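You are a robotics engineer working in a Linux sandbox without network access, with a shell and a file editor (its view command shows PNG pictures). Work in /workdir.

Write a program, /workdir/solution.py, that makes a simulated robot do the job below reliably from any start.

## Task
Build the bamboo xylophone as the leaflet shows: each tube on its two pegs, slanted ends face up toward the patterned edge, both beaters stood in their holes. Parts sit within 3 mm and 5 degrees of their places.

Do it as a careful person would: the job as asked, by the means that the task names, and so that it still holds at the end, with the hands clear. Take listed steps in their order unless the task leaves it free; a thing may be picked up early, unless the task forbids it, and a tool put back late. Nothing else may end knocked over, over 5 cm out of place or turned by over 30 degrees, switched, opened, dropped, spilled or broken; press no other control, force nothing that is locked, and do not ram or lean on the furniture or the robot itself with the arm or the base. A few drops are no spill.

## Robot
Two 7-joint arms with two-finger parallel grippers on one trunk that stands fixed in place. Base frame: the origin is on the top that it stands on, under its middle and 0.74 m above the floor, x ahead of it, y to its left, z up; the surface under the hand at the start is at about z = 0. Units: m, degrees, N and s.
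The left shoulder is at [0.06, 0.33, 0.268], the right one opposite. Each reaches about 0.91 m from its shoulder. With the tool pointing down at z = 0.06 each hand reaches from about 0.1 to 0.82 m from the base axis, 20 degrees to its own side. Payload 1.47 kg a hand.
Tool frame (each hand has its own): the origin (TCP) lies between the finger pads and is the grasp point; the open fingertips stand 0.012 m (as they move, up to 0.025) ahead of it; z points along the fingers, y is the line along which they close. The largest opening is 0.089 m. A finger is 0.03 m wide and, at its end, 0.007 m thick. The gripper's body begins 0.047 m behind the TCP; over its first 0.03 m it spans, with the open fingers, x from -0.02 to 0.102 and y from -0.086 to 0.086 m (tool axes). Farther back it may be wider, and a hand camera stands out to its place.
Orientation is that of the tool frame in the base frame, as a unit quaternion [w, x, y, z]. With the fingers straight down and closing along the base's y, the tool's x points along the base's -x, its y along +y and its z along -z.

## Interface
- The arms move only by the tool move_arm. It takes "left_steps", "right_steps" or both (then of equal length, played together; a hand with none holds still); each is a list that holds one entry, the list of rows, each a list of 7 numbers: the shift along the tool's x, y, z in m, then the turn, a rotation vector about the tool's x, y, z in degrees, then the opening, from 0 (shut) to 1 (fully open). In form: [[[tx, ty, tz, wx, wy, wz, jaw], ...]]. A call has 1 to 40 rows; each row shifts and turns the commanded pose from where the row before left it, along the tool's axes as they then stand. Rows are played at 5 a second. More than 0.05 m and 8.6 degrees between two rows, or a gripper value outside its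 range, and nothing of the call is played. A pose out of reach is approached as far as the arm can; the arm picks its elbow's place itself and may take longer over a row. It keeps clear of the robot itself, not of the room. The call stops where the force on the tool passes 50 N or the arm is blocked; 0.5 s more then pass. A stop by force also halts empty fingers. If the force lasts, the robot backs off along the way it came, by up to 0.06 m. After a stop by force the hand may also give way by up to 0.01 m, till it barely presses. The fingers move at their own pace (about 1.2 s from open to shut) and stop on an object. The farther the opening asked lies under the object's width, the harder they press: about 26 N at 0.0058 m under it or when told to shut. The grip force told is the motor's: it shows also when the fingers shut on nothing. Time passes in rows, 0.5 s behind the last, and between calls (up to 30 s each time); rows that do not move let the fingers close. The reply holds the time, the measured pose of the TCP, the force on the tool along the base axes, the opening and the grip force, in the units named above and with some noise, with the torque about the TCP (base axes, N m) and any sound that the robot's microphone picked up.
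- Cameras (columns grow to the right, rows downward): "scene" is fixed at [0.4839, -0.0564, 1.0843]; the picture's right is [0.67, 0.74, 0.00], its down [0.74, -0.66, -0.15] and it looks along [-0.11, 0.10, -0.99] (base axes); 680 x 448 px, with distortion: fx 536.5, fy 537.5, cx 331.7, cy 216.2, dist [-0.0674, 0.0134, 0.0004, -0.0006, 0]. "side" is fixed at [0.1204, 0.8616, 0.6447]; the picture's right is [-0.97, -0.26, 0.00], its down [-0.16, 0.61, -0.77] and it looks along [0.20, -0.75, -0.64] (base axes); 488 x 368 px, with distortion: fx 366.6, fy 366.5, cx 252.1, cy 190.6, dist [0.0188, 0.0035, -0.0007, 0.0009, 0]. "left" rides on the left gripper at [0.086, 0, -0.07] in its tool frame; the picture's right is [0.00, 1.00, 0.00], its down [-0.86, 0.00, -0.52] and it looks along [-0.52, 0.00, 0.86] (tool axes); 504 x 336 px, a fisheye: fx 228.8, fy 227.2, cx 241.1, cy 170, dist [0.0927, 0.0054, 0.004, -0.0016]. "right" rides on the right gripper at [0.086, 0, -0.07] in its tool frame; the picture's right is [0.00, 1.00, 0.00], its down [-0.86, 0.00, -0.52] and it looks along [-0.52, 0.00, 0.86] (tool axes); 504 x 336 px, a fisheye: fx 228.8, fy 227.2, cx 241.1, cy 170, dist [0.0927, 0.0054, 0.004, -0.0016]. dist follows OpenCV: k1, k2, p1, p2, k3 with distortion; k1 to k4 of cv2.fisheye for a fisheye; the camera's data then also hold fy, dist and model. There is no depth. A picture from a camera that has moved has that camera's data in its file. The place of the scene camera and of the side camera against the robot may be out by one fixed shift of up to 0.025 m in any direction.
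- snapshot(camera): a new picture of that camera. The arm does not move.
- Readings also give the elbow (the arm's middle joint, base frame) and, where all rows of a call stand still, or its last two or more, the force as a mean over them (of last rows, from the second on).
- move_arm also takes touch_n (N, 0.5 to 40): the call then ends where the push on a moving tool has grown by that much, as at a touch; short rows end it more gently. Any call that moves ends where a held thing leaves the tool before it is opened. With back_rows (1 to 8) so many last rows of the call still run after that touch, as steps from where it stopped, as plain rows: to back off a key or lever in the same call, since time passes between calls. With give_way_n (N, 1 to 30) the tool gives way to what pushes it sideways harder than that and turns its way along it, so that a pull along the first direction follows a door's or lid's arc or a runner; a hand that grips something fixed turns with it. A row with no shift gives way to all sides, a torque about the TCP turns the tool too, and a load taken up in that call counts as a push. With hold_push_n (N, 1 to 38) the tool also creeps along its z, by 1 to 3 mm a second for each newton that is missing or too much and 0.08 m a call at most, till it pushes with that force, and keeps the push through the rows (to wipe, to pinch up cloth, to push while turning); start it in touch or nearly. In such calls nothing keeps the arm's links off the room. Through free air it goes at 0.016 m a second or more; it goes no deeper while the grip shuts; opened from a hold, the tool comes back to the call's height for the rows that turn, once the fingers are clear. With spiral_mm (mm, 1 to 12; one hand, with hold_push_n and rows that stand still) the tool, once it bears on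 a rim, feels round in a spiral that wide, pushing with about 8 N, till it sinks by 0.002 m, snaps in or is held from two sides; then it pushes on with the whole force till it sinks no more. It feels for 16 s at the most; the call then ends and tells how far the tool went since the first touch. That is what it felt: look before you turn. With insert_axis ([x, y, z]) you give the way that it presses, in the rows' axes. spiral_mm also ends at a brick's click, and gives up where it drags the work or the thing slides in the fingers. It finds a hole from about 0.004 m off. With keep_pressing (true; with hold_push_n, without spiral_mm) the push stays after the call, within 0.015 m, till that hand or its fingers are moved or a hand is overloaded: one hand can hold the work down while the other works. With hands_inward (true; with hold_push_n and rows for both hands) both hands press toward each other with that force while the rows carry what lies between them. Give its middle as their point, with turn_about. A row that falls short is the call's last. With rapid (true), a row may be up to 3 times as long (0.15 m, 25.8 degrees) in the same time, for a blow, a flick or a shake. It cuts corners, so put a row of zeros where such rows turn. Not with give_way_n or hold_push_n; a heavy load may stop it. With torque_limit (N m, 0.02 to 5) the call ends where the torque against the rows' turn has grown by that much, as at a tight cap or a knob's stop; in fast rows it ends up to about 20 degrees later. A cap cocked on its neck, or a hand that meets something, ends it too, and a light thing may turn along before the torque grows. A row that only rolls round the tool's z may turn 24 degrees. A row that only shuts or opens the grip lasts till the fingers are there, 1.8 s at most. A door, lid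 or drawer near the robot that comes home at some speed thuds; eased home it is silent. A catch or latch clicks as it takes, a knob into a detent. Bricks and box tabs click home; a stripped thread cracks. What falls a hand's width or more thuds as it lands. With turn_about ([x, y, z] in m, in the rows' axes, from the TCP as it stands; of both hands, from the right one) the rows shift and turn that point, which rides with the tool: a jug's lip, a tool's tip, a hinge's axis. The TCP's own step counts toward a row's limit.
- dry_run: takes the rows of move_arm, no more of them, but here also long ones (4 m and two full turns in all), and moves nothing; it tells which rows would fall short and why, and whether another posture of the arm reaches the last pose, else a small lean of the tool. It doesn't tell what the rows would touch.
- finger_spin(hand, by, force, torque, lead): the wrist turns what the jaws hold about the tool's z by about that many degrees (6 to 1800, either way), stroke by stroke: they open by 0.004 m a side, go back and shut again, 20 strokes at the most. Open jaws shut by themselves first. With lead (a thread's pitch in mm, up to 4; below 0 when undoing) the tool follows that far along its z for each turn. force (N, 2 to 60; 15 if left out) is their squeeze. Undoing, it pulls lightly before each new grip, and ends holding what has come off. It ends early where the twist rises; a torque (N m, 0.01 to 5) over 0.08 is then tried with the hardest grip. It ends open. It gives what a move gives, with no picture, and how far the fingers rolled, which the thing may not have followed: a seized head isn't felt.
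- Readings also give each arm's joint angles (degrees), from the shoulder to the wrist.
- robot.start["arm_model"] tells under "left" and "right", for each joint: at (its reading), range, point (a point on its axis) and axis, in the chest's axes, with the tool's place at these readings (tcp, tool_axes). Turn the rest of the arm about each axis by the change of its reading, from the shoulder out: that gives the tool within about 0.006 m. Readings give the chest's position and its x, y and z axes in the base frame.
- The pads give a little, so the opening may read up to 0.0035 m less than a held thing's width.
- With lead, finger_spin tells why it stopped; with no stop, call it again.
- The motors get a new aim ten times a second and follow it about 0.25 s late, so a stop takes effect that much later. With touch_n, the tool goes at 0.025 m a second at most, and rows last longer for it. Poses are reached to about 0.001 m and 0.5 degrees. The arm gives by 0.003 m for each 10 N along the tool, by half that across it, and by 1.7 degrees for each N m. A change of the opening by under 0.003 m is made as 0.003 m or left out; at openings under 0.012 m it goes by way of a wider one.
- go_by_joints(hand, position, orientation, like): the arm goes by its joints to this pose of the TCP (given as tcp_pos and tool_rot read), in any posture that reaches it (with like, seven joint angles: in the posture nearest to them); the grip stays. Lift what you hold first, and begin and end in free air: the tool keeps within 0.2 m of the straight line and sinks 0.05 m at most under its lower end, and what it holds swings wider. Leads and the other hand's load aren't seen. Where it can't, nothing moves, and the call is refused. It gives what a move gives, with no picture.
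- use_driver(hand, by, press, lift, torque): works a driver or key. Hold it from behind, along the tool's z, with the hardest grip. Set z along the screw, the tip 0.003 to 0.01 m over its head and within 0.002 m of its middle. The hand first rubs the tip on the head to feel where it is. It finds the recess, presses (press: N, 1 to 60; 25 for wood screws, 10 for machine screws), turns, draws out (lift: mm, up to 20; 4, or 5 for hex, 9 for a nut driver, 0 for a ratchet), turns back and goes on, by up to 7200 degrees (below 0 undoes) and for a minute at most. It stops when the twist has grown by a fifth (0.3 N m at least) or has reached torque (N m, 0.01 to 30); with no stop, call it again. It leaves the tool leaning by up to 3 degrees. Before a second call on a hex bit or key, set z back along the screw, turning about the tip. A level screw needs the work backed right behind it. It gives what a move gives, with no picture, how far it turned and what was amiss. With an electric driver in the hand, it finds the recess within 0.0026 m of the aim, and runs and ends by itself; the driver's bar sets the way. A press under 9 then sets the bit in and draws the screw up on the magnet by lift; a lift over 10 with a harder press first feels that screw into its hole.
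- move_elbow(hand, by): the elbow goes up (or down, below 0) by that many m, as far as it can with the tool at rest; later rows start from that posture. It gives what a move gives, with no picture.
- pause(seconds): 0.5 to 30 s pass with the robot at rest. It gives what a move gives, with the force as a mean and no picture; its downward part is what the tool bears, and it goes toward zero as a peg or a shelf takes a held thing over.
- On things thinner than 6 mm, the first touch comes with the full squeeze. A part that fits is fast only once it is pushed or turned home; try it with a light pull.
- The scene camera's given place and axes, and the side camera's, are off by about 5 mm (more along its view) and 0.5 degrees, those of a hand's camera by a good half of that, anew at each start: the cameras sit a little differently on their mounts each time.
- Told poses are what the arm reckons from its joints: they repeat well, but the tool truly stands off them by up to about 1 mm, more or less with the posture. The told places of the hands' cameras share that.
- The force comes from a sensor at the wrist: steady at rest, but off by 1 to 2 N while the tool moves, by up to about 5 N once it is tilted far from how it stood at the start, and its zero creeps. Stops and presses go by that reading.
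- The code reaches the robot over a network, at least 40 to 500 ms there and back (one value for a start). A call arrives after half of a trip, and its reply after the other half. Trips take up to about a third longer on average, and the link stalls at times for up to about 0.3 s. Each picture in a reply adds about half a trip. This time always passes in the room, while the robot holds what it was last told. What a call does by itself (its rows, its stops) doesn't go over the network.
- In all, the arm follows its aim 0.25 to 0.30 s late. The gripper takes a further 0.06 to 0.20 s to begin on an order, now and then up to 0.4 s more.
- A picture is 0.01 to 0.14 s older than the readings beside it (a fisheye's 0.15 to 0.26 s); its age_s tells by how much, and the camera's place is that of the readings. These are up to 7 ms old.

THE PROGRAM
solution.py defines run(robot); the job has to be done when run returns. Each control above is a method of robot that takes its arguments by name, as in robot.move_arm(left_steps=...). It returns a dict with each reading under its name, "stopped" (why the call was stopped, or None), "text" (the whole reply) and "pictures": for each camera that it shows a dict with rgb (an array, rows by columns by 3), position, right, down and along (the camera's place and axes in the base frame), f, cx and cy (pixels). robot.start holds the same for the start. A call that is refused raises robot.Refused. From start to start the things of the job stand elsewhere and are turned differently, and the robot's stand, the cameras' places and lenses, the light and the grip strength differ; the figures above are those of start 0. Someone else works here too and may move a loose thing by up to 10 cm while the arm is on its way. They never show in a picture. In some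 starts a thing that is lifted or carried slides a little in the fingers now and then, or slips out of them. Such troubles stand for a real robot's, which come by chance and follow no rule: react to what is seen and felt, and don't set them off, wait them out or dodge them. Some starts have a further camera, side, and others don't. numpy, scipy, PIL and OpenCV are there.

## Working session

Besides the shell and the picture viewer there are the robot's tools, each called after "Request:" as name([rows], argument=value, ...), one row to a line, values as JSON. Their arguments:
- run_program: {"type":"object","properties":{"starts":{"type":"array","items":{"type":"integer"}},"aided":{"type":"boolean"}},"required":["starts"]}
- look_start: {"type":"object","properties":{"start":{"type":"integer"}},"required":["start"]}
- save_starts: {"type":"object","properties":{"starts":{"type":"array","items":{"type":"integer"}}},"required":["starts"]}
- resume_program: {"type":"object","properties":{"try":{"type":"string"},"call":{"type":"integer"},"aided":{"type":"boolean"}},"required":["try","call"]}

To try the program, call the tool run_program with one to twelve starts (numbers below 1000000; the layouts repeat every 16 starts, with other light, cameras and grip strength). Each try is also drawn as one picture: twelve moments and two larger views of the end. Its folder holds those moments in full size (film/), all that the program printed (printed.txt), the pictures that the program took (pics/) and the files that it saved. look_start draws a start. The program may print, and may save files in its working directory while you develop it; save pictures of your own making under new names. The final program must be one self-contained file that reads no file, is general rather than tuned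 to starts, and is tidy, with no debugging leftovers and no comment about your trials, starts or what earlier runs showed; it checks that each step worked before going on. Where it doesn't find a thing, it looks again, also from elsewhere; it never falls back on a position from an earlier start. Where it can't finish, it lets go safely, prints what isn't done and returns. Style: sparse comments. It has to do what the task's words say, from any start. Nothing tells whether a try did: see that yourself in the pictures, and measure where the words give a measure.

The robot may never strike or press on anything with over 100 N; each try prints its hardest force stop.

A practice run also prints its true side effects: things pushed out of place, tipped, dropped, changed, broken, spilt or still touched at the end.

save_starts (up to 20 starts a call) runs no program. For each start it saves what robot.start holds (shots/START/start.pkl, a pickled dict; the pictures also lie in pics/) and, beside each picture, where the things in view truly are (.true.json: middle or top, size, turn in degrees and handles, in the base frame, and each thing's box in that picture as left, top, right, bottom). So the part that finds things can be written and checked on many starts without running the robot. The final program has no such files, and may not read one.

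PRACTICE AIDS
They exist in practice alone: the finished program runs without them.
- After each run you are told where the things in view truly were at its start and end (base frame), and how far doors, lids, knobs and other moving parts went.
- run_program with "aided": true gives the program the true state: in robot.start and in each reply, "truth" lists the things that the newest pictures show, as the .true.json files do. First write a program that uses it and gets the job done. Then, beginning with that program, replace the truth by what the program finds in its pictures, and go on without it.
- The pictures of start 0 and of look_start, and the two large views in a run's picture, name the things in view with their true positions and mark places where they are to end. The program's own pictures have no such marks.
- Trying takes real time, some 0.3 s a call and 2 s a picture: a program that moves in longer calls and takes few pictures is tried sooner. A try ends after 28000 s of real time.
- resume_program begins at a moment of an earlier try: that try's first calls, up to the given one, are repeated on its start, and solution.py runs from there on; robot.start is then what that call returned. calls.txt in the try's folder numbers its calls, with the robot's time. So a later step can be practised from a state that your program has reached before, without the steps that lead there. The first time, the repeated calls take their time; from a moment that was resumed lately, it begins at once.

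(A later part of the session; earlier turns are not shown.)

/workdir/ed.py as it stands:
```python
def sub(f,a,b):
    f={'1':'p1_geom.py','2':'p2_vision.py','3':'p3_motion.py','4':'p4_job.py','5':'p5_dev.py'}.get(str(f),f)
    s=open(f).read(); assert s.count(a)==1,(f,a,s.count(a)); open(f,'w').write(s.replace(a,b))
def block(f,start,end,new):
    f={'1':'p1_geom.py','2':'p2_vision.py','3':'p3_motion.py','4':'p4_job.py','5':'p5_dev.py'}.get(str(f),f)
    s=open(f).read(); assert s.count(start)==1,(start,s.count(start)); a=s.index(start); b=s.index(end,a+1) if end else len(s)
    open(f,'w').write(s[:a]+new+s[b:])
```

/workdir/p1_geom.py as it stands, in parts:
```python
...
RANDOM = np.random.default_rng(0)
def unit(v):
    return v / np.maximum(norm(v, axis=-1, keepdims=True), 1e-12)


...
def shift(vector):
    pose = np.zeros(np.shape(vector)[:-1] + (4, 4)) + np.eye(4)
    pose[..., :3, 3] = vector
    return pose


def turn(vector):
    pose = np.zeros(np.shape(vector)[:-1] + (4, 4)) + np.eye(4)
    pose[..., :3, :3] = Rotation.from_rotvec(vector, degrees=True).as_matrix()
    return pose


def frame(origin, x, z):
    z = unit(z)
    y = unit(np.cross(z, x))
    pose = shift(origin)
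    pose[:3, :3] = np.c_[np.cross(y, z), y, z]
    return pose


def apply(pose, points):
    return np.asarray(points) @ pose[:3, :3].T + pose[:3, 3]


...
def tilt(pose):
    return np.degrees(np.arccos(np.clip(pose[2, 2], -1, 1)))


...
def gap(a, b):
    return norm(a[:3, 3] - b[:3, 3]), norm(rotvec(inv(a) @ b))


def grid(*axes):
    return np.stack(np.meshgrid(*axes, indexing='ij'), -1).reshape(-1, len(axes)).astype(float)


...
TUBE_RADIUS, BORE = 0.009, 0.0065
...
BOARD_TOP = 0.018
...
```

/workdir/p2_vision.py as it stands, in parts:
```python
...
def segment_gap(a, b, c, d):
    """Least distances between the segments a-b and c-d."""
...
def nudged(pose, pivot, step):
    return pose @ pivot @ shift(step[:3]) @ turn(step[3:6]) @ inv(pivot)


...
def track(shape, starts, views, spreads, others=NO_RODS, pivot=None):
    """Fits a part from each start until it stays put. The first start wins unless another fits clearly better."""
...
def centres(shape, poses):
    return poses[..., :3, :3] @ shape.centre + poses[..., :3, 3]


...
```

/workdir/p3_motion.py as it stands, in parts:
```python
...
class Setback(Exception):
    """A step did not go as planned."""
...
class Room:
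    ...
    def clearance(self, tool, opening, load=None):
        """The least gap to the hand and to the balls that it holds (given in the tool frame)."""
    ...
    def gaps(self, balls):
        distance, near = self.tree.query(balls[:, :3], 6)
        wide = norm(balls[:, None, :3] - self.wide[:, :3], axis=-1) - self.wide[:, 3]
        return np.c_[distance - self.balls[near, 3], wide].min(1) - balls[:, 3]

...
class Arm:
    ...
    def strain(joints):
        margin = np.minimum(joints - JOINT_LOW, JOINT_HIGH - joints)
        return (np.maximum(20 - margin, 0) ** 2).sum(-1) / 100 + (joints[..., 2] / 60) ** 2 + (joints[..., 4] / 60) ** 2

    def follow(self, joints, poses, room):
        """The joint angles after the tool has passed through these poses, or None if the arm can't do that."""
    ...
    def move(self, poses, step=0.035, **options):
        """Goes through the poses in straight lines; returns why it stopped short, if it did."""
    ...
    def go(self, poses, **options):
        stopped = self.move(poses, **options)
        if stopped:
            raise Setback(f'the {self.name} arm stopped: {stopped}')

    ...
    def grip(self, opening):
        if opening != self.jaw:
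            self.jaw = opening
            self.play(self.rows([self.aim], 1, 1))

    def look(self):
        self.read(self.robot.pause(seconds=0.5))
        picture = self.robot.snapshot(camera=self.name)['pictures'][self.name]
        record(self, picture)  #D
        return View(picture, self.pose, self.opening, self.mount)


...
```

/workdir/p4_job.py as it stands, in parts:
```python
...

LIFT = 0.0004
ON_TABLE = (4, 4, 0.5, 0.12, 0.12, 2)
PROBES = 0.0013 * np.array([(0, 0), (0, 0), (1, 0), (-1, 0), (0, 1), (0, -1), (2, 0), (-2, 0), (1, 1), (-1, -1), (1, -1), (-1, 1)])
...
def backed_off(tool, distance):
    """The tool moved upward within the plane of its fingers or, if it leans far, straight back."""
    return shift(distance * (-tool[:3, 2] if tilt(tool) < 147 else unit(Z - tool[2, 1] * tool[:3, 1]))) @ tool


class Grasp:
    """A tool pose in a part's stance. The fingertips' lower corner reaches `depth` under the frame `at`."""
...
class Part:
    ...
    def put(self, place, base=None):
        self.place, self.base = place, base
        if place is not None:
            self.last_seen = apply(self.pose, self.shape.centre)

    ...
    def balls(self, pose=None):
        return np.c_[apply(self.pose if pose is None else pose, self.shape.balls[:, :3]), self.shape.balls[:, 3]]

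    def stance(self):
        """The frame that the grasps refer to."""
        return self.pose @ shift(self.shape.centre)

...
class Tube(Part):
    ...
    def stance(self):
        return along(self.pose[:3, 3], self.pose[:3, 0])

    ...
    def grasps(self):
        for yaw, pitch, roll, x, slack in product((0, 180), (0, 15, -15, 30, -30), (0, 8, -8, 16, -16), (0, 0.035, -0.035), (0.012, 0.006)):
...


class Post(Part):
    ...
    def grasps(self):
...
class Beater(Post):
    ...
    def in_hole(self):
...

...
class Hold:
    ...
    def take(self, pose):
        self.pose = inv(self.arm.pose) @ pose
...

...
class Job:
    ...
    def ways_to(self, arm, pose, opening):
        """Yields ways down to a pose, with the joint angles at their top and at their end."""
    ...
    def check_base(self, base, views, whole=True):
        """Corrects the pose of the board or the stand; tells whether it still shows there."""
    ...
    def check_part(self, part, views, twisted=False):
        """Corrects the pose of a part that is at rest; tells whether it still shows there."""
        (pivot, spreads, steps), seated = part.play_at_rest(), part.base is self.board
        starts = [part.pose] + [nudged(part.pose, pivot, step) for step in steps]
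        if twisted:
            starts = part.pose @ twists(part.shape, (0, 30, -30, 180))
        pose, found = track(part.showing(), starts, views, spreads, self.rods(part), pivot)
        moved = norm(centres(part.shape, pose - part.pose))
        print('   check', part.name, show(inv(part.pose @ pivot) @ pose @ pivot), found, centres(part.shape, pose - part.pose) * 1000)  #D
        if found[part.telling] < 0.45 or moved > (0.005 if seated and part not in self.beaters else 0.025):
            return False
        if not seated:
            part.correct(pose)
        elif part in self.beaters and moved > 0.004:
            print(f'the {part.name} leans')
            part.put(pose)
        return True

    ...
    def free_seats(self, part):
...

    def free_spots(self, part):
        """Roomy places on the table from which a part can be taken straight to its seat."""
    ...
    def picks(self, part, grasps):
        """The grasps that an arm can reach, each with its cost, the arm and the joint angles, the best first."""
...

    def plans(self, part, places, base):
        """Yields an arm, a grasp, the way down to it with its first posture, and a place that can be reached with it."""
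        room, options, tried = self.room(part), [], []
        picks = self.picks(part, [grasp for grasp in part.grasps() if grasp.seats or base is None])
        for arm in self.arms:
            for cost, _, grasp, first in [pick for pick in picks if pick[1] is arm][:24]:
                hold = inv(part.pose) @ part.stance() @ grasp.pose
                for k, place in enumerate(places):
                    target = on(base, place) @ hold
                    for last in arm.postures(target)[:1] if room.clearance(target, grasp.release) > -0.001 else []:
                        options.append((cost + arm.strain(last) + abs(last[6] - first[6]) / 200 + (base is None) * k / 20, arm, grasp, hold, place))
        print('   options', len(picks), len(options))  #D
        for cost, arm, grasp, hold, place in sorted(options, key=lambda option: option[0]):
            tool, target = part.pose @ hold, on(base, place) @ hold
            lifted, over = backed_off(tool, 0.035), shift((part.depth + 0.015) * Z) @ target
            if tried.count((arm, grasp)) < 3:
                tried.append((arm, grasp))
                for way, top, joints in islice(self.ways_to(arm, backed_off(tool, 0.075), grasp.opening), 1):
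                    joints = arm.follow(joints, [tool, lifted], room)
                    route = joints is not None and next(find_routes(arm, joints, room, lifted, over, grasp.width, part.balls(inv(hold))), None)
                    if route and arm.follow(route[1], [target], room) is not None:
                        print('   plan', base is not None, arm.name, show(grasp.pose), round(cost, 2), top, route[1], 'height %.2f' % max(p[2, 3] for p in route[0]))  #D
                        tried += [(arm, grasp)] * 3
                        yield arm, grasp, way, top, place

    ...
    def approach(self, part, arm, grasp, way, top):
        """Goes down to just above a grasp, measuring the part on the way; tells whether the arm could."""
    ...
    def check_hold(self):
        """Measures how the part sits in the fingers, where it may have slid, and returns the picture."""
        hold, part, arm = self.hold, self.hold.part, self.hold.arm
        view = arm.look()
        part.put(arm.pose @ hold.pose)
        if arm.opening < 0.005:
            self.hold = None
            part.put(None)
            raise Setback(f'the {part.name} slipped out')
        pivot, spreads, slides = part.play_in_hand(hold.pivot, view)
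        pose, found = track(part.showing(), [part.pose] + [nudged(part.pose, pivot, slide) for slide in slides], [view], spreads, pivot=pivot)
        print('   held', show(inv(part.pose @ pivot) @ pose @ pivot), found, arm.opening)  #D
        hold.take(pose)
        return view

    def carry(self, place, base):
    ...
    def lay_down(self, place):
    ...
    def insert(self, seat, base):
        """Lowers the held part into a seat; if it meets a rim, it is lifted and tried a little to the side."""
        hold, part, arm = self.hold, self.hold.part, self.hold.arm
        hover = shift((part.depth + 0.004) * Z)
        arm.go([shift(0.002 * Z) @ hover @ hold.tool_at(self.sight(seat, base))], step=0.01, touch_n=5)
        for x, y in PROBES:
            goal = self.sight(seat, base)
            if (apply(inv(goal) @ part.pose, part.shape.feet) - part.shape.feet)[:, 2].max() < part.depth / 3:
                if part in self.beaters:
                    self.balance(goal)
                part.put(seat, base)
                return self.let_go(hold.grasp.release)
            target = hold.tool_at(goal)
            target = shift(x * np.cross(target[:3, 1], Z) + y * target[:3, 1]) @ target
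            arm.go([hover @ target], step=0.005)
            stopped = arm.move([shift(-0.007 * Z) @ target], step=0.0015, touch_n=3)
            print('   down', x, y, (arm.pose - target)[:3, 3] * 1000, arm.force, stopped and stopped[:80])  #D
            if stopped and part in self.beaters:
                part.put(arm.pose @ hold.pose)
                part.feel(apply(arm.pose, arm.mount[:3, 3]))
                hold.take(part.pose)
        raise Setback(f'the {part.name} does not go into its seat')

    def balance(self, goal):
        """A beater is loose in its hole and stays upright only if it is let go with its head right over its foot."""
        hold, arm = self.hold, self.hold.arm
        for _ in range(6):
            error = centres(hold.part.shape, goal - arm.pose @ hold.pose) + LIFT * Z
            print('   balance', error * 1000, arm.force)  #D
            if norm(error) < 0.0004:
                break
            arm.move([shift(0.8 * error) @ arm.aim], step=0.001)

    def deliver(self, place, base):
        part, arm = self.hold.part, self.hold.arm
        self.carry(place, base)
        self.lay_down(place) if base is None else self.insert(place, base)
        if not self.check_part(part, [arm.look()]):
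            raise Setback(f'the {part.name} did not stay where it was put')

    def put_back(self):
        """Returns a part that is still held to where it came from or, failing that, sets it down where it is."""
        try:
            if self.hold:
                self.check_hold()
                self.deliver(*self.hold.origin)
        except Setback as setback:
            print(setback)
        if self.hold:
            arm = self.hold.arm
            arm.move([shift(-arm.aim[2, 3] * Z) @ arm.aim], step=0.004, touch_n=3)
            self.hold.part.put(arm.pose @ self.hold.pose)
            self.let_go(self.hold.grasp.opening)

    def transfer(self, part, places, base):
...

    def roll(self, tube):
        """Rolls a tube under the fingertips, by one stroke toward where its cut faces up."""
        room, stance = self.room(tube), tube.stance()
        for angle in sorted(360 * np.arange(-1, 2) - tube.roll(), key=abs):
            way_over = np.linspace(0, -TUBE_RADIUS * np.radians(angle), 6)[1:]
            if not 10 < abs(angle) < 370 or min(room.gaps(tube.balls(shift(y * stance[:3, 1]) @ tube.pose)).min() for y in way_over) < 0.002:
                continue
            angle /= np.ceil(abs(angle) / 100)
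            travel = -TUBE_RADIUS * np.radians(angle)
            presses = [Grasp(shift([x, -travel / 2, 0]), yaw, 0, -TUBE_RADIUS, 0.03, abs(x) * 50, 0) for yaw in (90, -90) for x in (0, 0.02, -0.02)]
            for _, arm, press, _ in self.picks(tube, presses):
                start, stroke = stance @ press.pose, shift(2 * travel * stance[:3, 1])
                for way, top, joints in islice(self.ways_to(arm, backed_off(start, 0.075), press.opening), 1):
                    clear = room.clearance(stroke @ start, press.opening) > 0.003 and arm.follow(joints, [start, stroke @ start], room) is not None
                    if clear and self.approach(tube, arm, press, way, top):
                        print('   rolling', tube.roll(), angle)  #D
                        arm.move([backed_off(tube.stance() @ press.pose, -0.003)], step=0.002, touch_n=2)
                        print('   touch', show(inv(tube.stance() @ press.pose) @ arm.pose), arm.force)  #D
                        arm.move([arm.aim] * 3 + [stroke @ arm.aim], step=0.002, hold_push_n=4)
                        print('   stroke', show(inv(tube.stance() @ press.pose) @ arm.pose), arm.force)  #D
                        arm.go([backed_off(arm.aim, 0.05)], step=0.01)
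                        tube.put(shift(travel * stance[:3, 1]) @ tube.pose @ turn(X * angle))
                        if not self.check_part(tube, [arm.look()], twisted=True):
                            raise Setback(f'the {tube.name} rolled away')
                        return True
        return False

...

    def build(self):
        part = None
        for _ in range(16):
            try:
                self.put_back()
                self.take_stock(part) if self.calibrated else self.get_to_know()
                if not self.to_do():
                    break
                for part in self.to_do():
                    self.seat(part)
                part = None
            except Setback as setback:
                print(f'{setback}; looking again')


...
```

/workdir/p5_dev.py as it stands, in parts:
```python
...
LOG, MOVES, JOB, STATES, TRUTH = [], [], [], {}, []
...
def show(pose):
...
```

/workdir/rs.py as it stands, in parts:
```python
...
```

View /workdir/v/o.png

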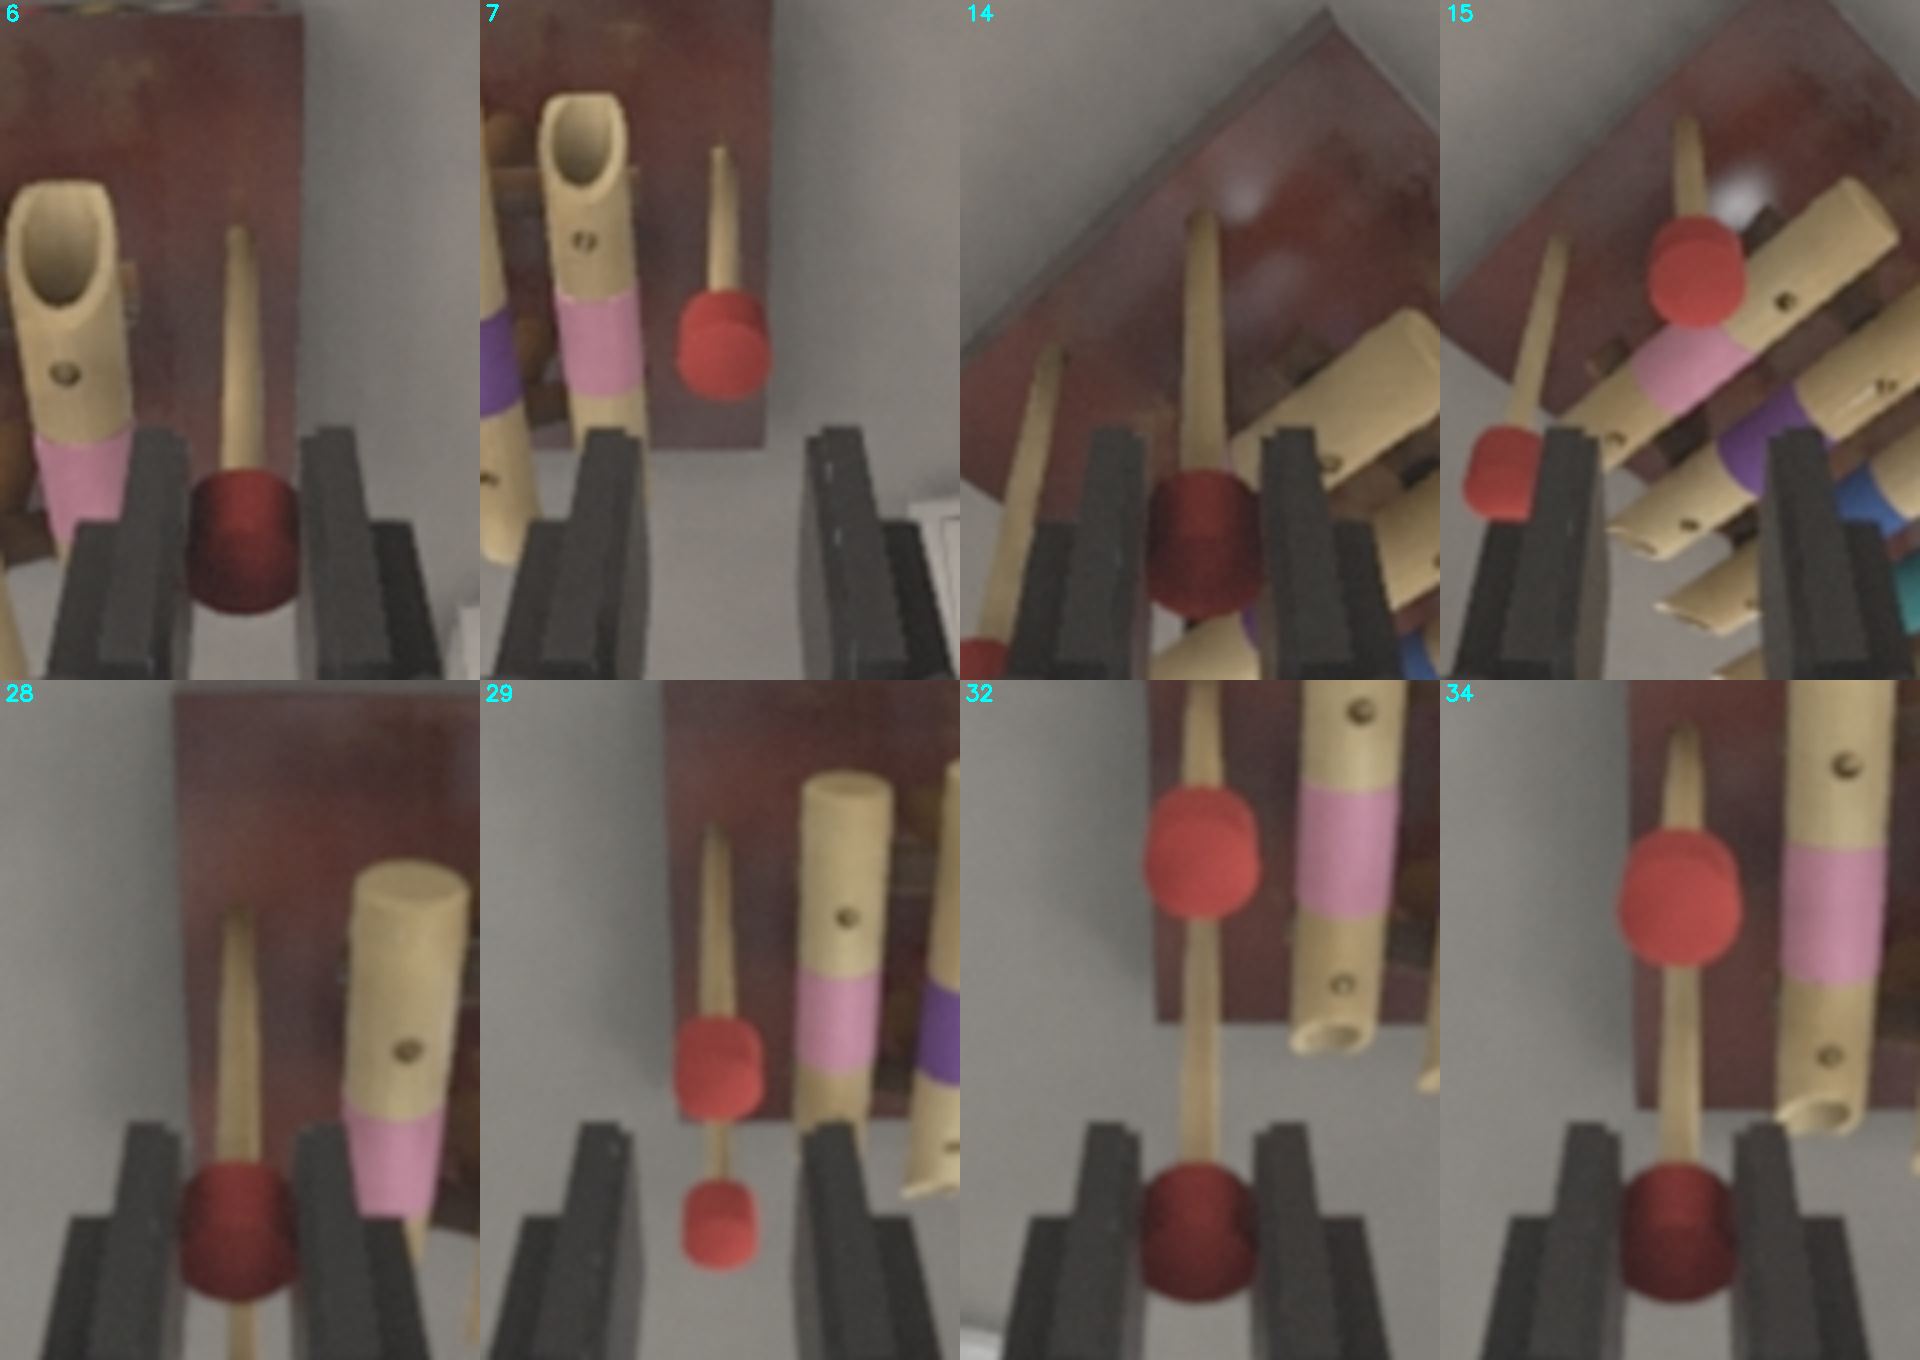

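```bash
cd /workdir && cat > t7.py <<'E'
def TEST(job):
    hold = job.hold; arm, part = hold.arm, hold.part
    seat = min(part.seats, key=lambda s: gap(job.board.pose @ s, part.pose)[0] + gap(job.board.pose @ s, part.pose)[1] / 1000)
    goal = job.board.pose @ seat
    level = arm.aim.copy(); ex, ey = level[:3, 0], level[:3, 1]
    loc = lambda v: np.array([v @ ex, v @ ey, v[2]]) * 1000
    cases = [(dx, lift) for lift in (0.0005, 0.0) for dx in (0, 1, -1, 2, -2, 0.5, -0.5, 3, -3, 1.5, -1.5, 0)]
    for dx, lift in cases:
        job.check_hold()
        want = centres(part.shape, goal) + dx / 1000 * ex + lift * Z
        for k in range(4):
            error = want - centres(part.shape, arm.pose @ hold.pose)
            if norm(error) < 0.0004: break
            arm.move([shift(error * (1 if k == 0 else 0.8)) @ arm.aim], step=0.003)
        before = centres(part.shape, arm.pose @ hold.pose - goal); f = arm.force
        arm.grip(0.021); arm.robot.pause(seconds=1)
        view = arm.look()
        pivot = shift(0.0125 * Z)
        pose, found = track(part.head, [nudged(goal, pivot, s) for s in grid([0], [0], [0], [0, -5, 5], [0, -5, 5], [0])], [view], (0.1, 0.1, 0.01, 4, 4, 0.01), pivot=pivot)
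        t = min([t for t in TRUTH if t['name'] == 'beater'], key=lambda t: norm(t['centre'] - goal[:3, 3]))
        print('CASE', dx, lift, 'before', loc(before), 'after', loc(centres(part.shape, pose - goal)), found[1].round(2), 'true', t['tilt'], t['centre'], f)
        if abs(centres(part.shape, pose - arm.pose) @ ex) > 1: pass
        arm.move([shift((centres(part.shape, pose) - arm.pose[:3, 3]) @ ex * ex) @ level @ shift(0 * Z) if 0 else shift(((centres(part.shape, pose) - level[:3, 3]) @ ex) * ex) @ level], step=0.005)
        hold.take(pose); hold.pose[1, 3] -= centres(part.shape, hold.pose)[1]
        arm.grip(0)
    raise SystemExit
E
python3 rs.py 015_start11 577 t7.py
```

```text
(no output)
```

Request:
resume_program(try="015_start11", call=577, aided=true)

```text
start 11: the program ran to its end; ended at 1427 s after 262 calls; force stops 0; side effects: xy mallet1 is still touched; picture: runs/016_start11/film.png
truly, at the start (base frame, m): xylophone board middle [0.341, 0.082, 0.009], turned -93.0 degrees; trestle middle [0.329, -0.261, 0.07], turned -89.0 degrees; beater middle [0.328, -0.137, 0.063], turned -89.0 degrees; trestle middle [0.377, -0.26, 0.07], turned -89.0 degrees; beater middle [0.376, -0.136, 0.063], turned -89.0 degrees; pink banded bamboo tube middle [0.391, 0.4, 0.009], turned -73.0 degrees; purple banded bamboo tube middle [0.212, -0.229, 0.009], turned 79.0 degrees; blue banded bamboo tube middle [0.543, 0.11, 0.009], turned -162.0 degrees; teal banded bamboo tube middle [0.35, 0.53, 0.009], turned -167.0 degrees; green banded bamboo tube middle [0.169, -0.077, 0.009], turned -21.0 degrees; yellow banded bamboo tube middle [0.169, 0.119, 0.009], turned -148.0 degrees; orange banded bamboo tube middle [0.285,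 0.273, 0.009], turned 91.0 degrees; red banded bamboo tube middle [0.229, 0.329, 0.009], turned -101.0 degrees; lantern leaflet middle [0.551, -0.28, 0.133], turned 90.0 degrees; trestle stand middle [0.352, -0.247, 0.009], turned -89.0 degrees; lantern roof middle [0.75, -0.08, 0.031], turned 90.0 degrees
truly, at the end (base frame, m): xylophone board middle [0.342, 0.082, 0.009], turned -93.0 degrees; trestle middle [0.302, 0.082, 0.07], turned -100.0 degrees; beater middle [0.327, -0.137, 0.063], turned -89.0 degrees; trestle middle [0.381, 0.078, 0.07], turned -87.0 degrees; beater middle [0.329, 0.21, 0.063], turned -48.0 degrees; pink banded bamboo tube middle [0.347, 0.18, 0.066], turned -93.0 degrees; purple banded bamboo tube middle [0.345, 0.151, 0.074], turned -93.0 degrees; blue banded bamboo tube middle [0.344, 0.124, 0.082], turned -93.0 degrees; teal banded bamboo tube middle [0.343, 0.096, 0.09], turned -93.0 degrees; green banded bamboo tube middle [0.341, 0.067, 0.098], turned -93.0 degrees; yellow banded bamboo tube middle [0.339, 0.04, 0.106], turned -93.0 degrees; orange banded bamboo tube middle [0.338, 0.012, 0.114], turned -93.0 degrees; red banded bamboo tube middle [0.337, -0.016, 0.122], turned -93.0 degrees; xylophone leaflet middle [0.559, 0.48, 0.133], turned -90.0 degrees; grooved post middle [0.715, 0.275, 0.073], turned 90.0 degrees; spindle middle [0.715, 0.235, 0.047], turned 90.0 degrees

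cpu 6 pics 48
```

```bash
cd /workdir && grep -o 'CASE.*' runs/016_start11/dev.txt; tail -3 runs/016_start11/dev.txt
```

```text
CASE 0 0.0005 before [-0.02 -0.58  0.04] after [-1.75  0.27 -0.02] 0.88 true 0 [0.324, 0.21, 0.063] [-0.5 -0.5  1.4]
CASE 1 0.0005 before [0.99 0.6  1.11] after [ 0.35  0.58 -0.  ] 0.84 true 1 [0.322, 0.21, 0.063] [ 0.  -0.4  1.2]
CASE -1 0.0005 before [-1.31  0.2   1.23] after [-1.23  0.71 -0.01] 0.88 true 0 [0.324, 0.21, 0.063] [-0.3 -0.2  0.8]
CASE 2 0.0005 before [ 1.78 -0.11  0.39] after [ 2.49  0.11 -0.03] 0.8 true 2 [0.321, 0.21, 0.063] [ 1.1 -0.9  1. ]
CASE -2 0.0005 before [-2.04 -0.82  1.  ] after [-1.79  0.42 -0.02] 0.88 true 0 [0.324, 0.21, 0.063] [-0.2 -0.3  0.9]
CASE 0.5 0.0005 before [0.74 0.39 0.95] after [ 1.87 -0.25 -0.02] 0.8 true 2 [0.322, 0.21, 0.063] [ 0.3 -0.3  0.7]
CASE -0.5 0.0005 before [-0.65 -0.19  0.65] after [ 6.75 -3.11 -0.27] 0.85 true 5 [0.319, 0.209, 0.063] [-1.  -0.3  0.8]
CASE 3 0.0005 before [3.33 0.4  1.14] after [ 4.96  1.66 -0.14] 0.87 true 3 [0.32, 0.211, 0.063] [ 0.  -0.4  1.2]
CASE -3 0.0005 before [-2.71  0.61  0.42] after [ 8.48 -1.52 -0.37] 0.82 true 6 [0.319, 0.209, 0.063] [-0.3 -0.8  1.1]
CASE 1.5 0.0005 before [ 1.68 -0.14  0.45] after [-2.58  0.43 -0.03] 0.77 true 0 [0.324, 0.21, 0.063] [-0.9 -0.5  1. ]
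CASE -1.5 0.0005 before [-1.55  0.23  0.17] after [-2.01  1.13 -0.03] 0.88 true 1 [0.324, 0.21, 0.063] [ 0.2 -1.3  1. ]
CASE 0 0.0005 before [ 0.16 -0.33  0.62] after [ 2.66 -1.   -0.04] 0.8 true 2 [0.321, 0.209, 0.063] [1.  0.1 0.7]
CASE 0 0.0 before [ 0.23 -0.24 -0.11] after [ 8.99 -0.53 -0.4 ] 0.88 true 6 [0.319, 0.21, 0.063] [-0.7 -0.4  1.3]
CASE 1 0.0 before [ 0.7   0.09 -0.13] after [ 8.56  0.07 -0.37] 0.88 true 6 [0.319, 0.21, 0.063] [-0.4 -0.4  0.8]
CASE -1 0.0 before [-0.8  -0.02  0.11] after [ 8.32 -2.97 -0.39] 0.8 true 6 [0.319, 0.209, 0.063] [-0.9  0.1  2.5]
CASE 2 0.0 before [ 1.84 -0.04  0.08] after [ 8.74  2.48 -0.41] 0.86 true 6 [0.319, 0.212, 0.063] [-1.2 -0.4  0.4]
CASE -2 0.0 before [-2.17 -0.45  0.11] after [-6.86 -3.36 -0.29] 0.76 true 3 [0.326, 0.208, 0.063] [-0.2 -0.6  1. ]
CASE 0.5 0.0 before [ 0.75 -0.28  0.49] after [-0.9   0.08 -0.  ] 0.83 true 0 [0.323, 0.21, 0.063] [0.3 0.4 3.4]
CASE -0.5 0.0 before [-0.57  0.06  0.08] after [-2.3   0.46 -0.03] 0.81 true 1 [0.324, 0.21, 0.063] [ 0.8 -0.5  1.3]
CASE 3 0.0 before [ 3.25 -0.14  0.03] after [ 3.8  -0.08 -0.07] 0.88 true 3 [0.321, 0.21, 0.063] [ 0.8 -0.6  1.7]
CASE -3 0.0 before [-2.73  0.57  0.57] after [-0.96  0.65 -0.01] 0.79 true 0 [0.324, 0.21, 0.063] [-0.8 -0.7  1.2]
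CASE 1.5 0.0 before [1.64 0.25 0.14] after [ 2.1  -0.14 -0.02] 0.88 true 2 [0.322, 0.21, 0.063] [ 0.9 -0.9  0.9]
CASE -1.5 0.0 before [-1.91  0.18 -0.27] after [-1.25  0.79 -0.01] 0.88 true 0 [0.324, 0.21, 0.063] [-1.1 -0.4  1.2]
CASE 0 0.0 before [ 0.08  0.   -0.1 ] after [-11.54   1.11  -0.67] 0.72 true 6 [0.329, 0.21, 0.063] [ 0.9 -0.8  1.4]
   [pic 45 c827 t=1410]CASE -1.5 0.0 before [-1.91  0.18 -0.27] after [-1.25  0.79 -0.01] 0.88 true 0 [0.324, 0.21, 0.063] [-1.1 -0.4  1.2]
   [pic 46 c831 t=1415]   held [-0.02  0.17 -0.   -0.   -0.59  0.  ] [0.   0.73 0.  ] 0.0152
   [pic 47 c837 t=1423]CASE 0 0.0 before [ 0.08  0.   -0.1 ] after [-11.54   1.11  -0.67] 0.72 true 6 [0.329, 0.21, 0.063] [ 0.9 -0.8  1.4]
```

```bash
cd /workdir && cat > e25.py <<'E'
from ed import *
sub(4,"LIFT = 0.0004\n","")
sub(4,'''                if part in self.beaters:
                    self.balance(goal)
''','')
block(4,"    def balance(self","    def deliver(","")
sub(4,"[view], spreads, pivot=pivot)\n        print('   held'","[view], spreads,\n                            self.rods(part, *self.trestles), pivot)\n        print('   held'")
sub(4,"elif part in self.beaters and moved > 0.004:","elif part in self.beaters and moved > 0.003:")
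sub(4,'''                        options.append((cost + arm.strain(last) + abs(last[6] - first[6]) / 200 + (base is None) * k / 20, arm, grasp, hold, place))
''','''                        extra = k / 20 if base is None else 3 * (part in self.beaters and self.hidden(part, base.pose @ place, target @ arm.mount))
                        options.append((cost + arm.strain(last) + abs(last[6] - first[6]) / 200 + extra, arm, grasp, hold, place))
''')
sub(4,'''    def plans(self''','''    def hidden(self, beater, pose, camera):
        """Whether something stands between a camera and the hole that a beater is to go into."""
        rods = self.rods(beater)
        hole, eye = apply(pose, BOARD_TOP * Z), camera[:3, 3] + beater.depth * Z
        return (segment_gap(hole, eye, rods[:, :3], rods[:, 3:6]) < rods[:, 6] + 0.008).any()

    def plans(self''')
block(4,"    def deliver(","    def put_back(",'''    def deliver(self, place, base):
        part, arm = self.hold.part, self.hold.arm
        self.carry(place, base)
        self.lay_down(place) if base is None else self.insert(place, base)
        self.confirm(part, arm)

    def confirm(self, part, arm, twisted=False):
        views = [arm.look()]
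        if part.base is not None:
            self.check_base(part.base, views, whole=False)
        if not self.check_part(part, views, twisted):
            raise Setback(f'the {part.name} did not stay where it was put')

''')
block(4,"    def roll(self, tube)","    def build(",'''    def stroke(self, part, touches, travel):
        """Takes a hand to one of the touches from which it can go on by `travel`; returns that arm and touch."""
        room = self.room(part)
        for _, arm, touch, _ in self.picks(part, touches):
            start = part.stance() @ touch.pose
            end = shift(travel) @ start
            for way, top, joints in islice(self.ways_to(arm, backed_off(start, 0.075), touch.opening), 1):
                clear = room.clearance(end, touch.opening) > 0.003 and arm.follow(joints, [start, end], room) is not None
                if clear and self.approach(part, arm, touch, way, top):
                    return arm, touch
        return None, None

    def roll(self, tube):
        """Rolls a tube under the fingertips, by one stroke toward where its cut faces up."""
        room, across = self.room(tube), tube.stance()[:3, 1]
        for angle in sorted(360 * np.arange(-1, 2) - tube.roll(), key=abs):
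            way_over = np.linspace(0, -TUBE_RADIUS * np.radians(angle), 6)[1:]
            if not 10 < abs(angle) < 370 or min(room.gaps(tube.balls(shift(y * across) @ tube.pose)).min() for y in way_over) < 0.002:
                continue
            angle /= np.ceil(abs(angle) / 100)
            travel = -TUBE_RADIUS * np.radians(angle)
            presses = [Grasp(shift([x, -travel / 2, 0]), yaw, 0, -TUBE_RADIUS, 0.03, abs(x) * 50, 0) for yaw in (90, -90) for x in (0, 0.02, -0.02)]
            arm, press = self.stroke(tube, presses, 2 * travel * across)
            if arm:
                print('   rolling', tube.roll(), angle)  #D
                arm.move([backed_off(tube.stance() @ press.pose, -0.003)], step=0.002, touch_n=2)
                print('   touch', show(inv(tube.stance() @ press.pose) @ arm.pose), arm.force)  #D
                arm.move([arm.aim] * 3 + [shift(2 * travel * across) @ arm.aim], step=0.002, hold_push_n=4)
                print('   stroke', show(inv(tube.stance() @ press.pose) @ arm.pose), arm.force)  #D
                arm.go([backed_off(arm.aim, 0.05)], step=0.01)
                tube.put(shift(travel * across) @ tube.pose @ turn(X * angle))
                self.confirm(tube, arm, twisted=True)
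                return True
        return False

    def straighten(self, beater):
        """Eases a beater that leans in its hole upright with one finger; pinched and let go, it would tip again."""
        seat = min(beater.seats, key=lambda seat: gap(self.board.pose @ seat, beater.pose)[0])
        head, upright = centres(beater.shape, np.array([beater.pose, self.board.pose @ seat]))
        if not beater.in_hole() or norm(upright - head) > 0.02:
            return False
        at = inv(beater.stance()) @ frame(head, upright - head, Z)
        touches = [Grasp(at, side * (90 + yaw), pitch, 0.007, beater.width, abs(pitch) / 10 + abs(yaw) / 10, 0.008)
                   for side, yaw, pitch in product((1, -1), (0, 15, -15), (0, 15, -15, 30, -30))]
        arm, touch = self.stroke(beater, touches, upright - head + 0.004 * unit(upright - head))
        if arm:
            start = beater.stance() @ touch.pose
            across = start[:3, 1] * np.sign(start[:3, 1] @ (upright - head))
            middle = shift(across * (across @ (upright - centres(beater.shape, beater.pose)))) @ start
            arm.go([start], step=0.005, touch_n=4)
            arm.go([shift(across * (arm.opening - beater.width) / 2) @ middle] * 3 + [middle], step=0.001)
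            arm.go([backed_off(middle, 0.05)], step=0.01)
            beater.put(seat, self.board)
            self.confirm(beater, arm)
        return arm is not None

    def seat(self, part):
        """Takes a part to its seat; if need be it is first rolled over or laid in a better place."""
        for _ in range(8):
            print('==', part.name, self.arms[0].reply['t'], self.arms[1].reply['t'])  #D
            if part.pose is None:
                raise Setback(f'the {part.name} was not found')
            level = part in self.tubes and abs(part.pose[2, 0]) < 0.03 and part.pose[2, 3] < 0.03
            lying = part in self.tubes or tilt(part.pose) > 30
            moved = (part in self.beaters and self.straighten(part)
                     or self.transfer(part, self.free_seats(part), self.board)
                     or level and abs(part.roll()) > 10 and self.roll(part)
                     or lying and self.transfer(part, self.free_spots(part), None))
            if part.base is self.board:
                return
            if not moved:
                break
        raise Setback(f'no arm can take the {part.name} to its seat')

''')
E
python3 e25.py && cat > t6.py <<'E'
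def truth_of(part):
    mid = apply(part.pose, 0.063 * Z)
    t = min([t for t in TRUTH if t['name'] == 'beater'], key=lambda t: norm(t['centre'] - mid))
    print('      TRUE - est', (t['centre'] - mid) * 1000, 'tilt', t['tilt'], 'est', round(tilt(part.pose), 1), t['foot_top_z'], t['centre'])
    return t
def TEST(job):
    old = Job.check_hold
    def check_hold(self):
        view = old(self); truth_of(self.hold.part); return view
    Job.check_hold = check_hold
    old2 = Job.check_part
    def check_part(self, part, *a, **k):
        ok = old2(self, part, *a, **k); truth_of(part); return ok
    Job.check_part = check_part
    job.hold = None
    for k in range(6):
        for part in job.beaters:
            if k: part.put(part.pose)
            job.failed += [(part, a, g) for a in job.arms for g in part.grasps() if RANDOM.random() < 0.6]
            job.transfer(part, job.free_seats(part), job.board)
            out = [(part.base is job.board, truth_of(part)['tilt'])]
            while part.base is not job.board and len(out) < 4:
                if not job.straighten(part): out.append('no way'); break
                out.append((part.base is job.board, truth_of(part)['tilt']))
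            print('RESULT', out, truth_of(part)['centre'])
    raise SystemExit
E
python3 rs.py 012_start11 542 t6.py
```

```text
(no output)
```

Request:
resume_program(try="012_start11", call=542, aided=true)

```text
start 11: the program ran to its end; ended at 2131 s after 662 calls; force stops 0; side effects: none; picture: runs/017_start11/film.png
truly, at the start (base frame, m): xylophone board middle [0.341, 0.082, 0.009], turned -93.0 degrees; trestle middle [0.329, -0.261, 0.07], turned -89.0 degrees; beater middle [0.328, -0.137, 0.063], turned -89.0 degrees; trestle middle [0.377, -0.26, 0.07], turned -89.0 degrees; beater middle [0.376, -0.136, 0.063], turned -89.0 degrees; pink banded bamboo tube middle [0.391, 0.4, 0.009], turned -73.0 degrees; purple banded bamboo tube middle [0.212, -0.229, 0.009], turned 79.0 degrees; blue banded bamboo tube middle [0.543, 0.11, 0.009], turned -162.0 degrees; teal banded bamboo tube middle [0.35, 0.53, 0.009], turned -167.0 degrees; green banded bamboo tube middle [0.169, -0.077, 0.009], turned -21.0 degrees; yellow banded bamboo tube middle [0.169, 0.119, 0.009], turned -148.0 degrees; orange banded bamboo tube middle [0.285, 0.273, 0.009], turned 91.0 degrees; red banded bamboo tube middle [0.229, 0.329, 0.009], turned -101.0 degrees; lantern leaflet middle [0.551, -0.28, 0.133], turned 90.0 degrees; trestle stand middle [0.352, -0.247, 0.009], turned -89.0 degrees; lantern roof middle [0.75, -0.08, 0.031], turned 90.0 degrees
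truly, at the end (base frame, m): xylophone board middle [0.341, 0.082, 0.009], turned -93.0 degrees; trestle middle [0.302, 0.082, 0.07], turned -100.0 degrees; beater middle [0.373, 0.207, 0.063], turned -5.0 degrees; trestle middle [0.381, 0.078, 0.07], turned -87.0 degrees; beater middle [0.323, 0.21, 0.063], turned 87.0 degrees; pink banded bamboo tube middle [0.346, 0.18, 0.066], turned -93.0 degrees; purple banded bamboo tube middle [0.345, 0.151, 0.074], turned -93.0 degrees; blue banded bamboo tube middle [0.344, 0.124, 0.082], turned -93.0 degrees; teal banded bamboo tube middle [0.343, 0.096, 0.09], turned -93.0 degrees; green banded bamboo tube middle [0.341, 0.067, 0.098], turned -93.0 degrees; yellow banded bamboo tube middle [0.339, 0.04, 0.106], turned -93.0 degrees; orange banded bamboo tube middle [0.338, 0.012, 0.114], turned -93.0 degrees; red banded bamboo tube middle [0.337, -0.016, 0.122], turned -93.0 degrees; xylophone leaflet middle [0.559, 0.48, 0.133], turned -90.0 degrees; grooved post middle [0.715, 0.275, 0.073], turned 90.0 degrees; spindle middle [0.715, 0.235, 0.047], turned 90.0 degrees
the beater 1 leans
the beater 1 leans
RESULT [(False, 2), (False, 3), (False, 4), (False, 6)] [0.322, 0.215, 0.063]
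RESULT [(True, 1)] [0.373, 0.208, 0.063]
the beater 1 leans
the beater 1 leans
RESULT [(False, 4), (False, 3), (True, 1)] [0.324, 0.21, 0.063]
RESULT [(True, 0)] [0.373, 0.207, 0.063]
cpu 38 pics 132
```

```bash
cd /workdir && grep -o -e 'RESULT.*' -e 'down .*\] \[' runs/017_start11/dev.txt; tail -3 runs/017_start11/dev.txt
```

```text
down 0.0 0.0 [-0.32  0.6  -1.24] [
RESULT [(True, 0)] [0.323, 0.21, 0.063]
down 0.0 0.0 [ 0.04  0.09 -2.  ] [
RESULT [(False, 2), (False, 6), (False, 3), (False, 5)] [0.378, 0.207, 0.063]
down 0.0 0.0 [0.33 0.25 0.5 ] [
RESULT [(False, 8), (True, 0)] [0.323, 0.209, 0.063]
down 0.0 0.0 [0.09 0.1  0.73] [
RESULT [(False, 3), (True, 1)] [0.374, 0.207, 0.063]
down 0.0 0.0 [0.44 0.15 0.14] [
RESULT [(False, 6), (False, 4), (False, 2), (True, 0)] [0.324, 0.21, 0.063]
down 0.0 0.0 [-0.22 -0.14 -0.77] [
RESULT [(True, 1)] [0.374, 0.207, 0.063]
down 0.0 0.0 [0.58 0.02 0.11] [
RESULT [(False, 6), (False, 3), (False, 4), (True, 1)] [0.322, 0.21, 0.063]
down 0.0 0.0 [-0.04  0.06  0.12] [
RESULT [(True, 1)] [0.373, 0.208, 0.063]
down 0.0 0.0 [0.15 1.15 0.43] [
RESULT [(False, 2), (False, 3), (False, 4), (False, 6)] [0.322, 0.215, 0.063]
down 0.0 0.0 [ 0.29  0.37 -0.97] [
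RESULT [(True, 1)] [0.373, 0.208, 0.063]
down 0.0 0.0 [-0.01  0.17 -0.23] [
RESULT [(False, 4), (False, 3), (True, 1)] [0.324, 0.21, 0.063]
down 0.0 0.0 [0.2  0.52 0.04] [
RESULT [(True, 0)] [0.373, 0.207, 0.063]
      TRUE - est [-0.28 -0.4  -0.  ] tilt 0 est 0.0 [0.004, 0.122] [0.373, 0.207, 0.063]
      TRUE - est [-0.28 -0.4  -0.  ] tilt 0 est 0.0 [0.004, 0.122] [0.373, 0.207, 0.063]
RESULT [(True, 0)] [0.373, 0.207, 0.063]
```

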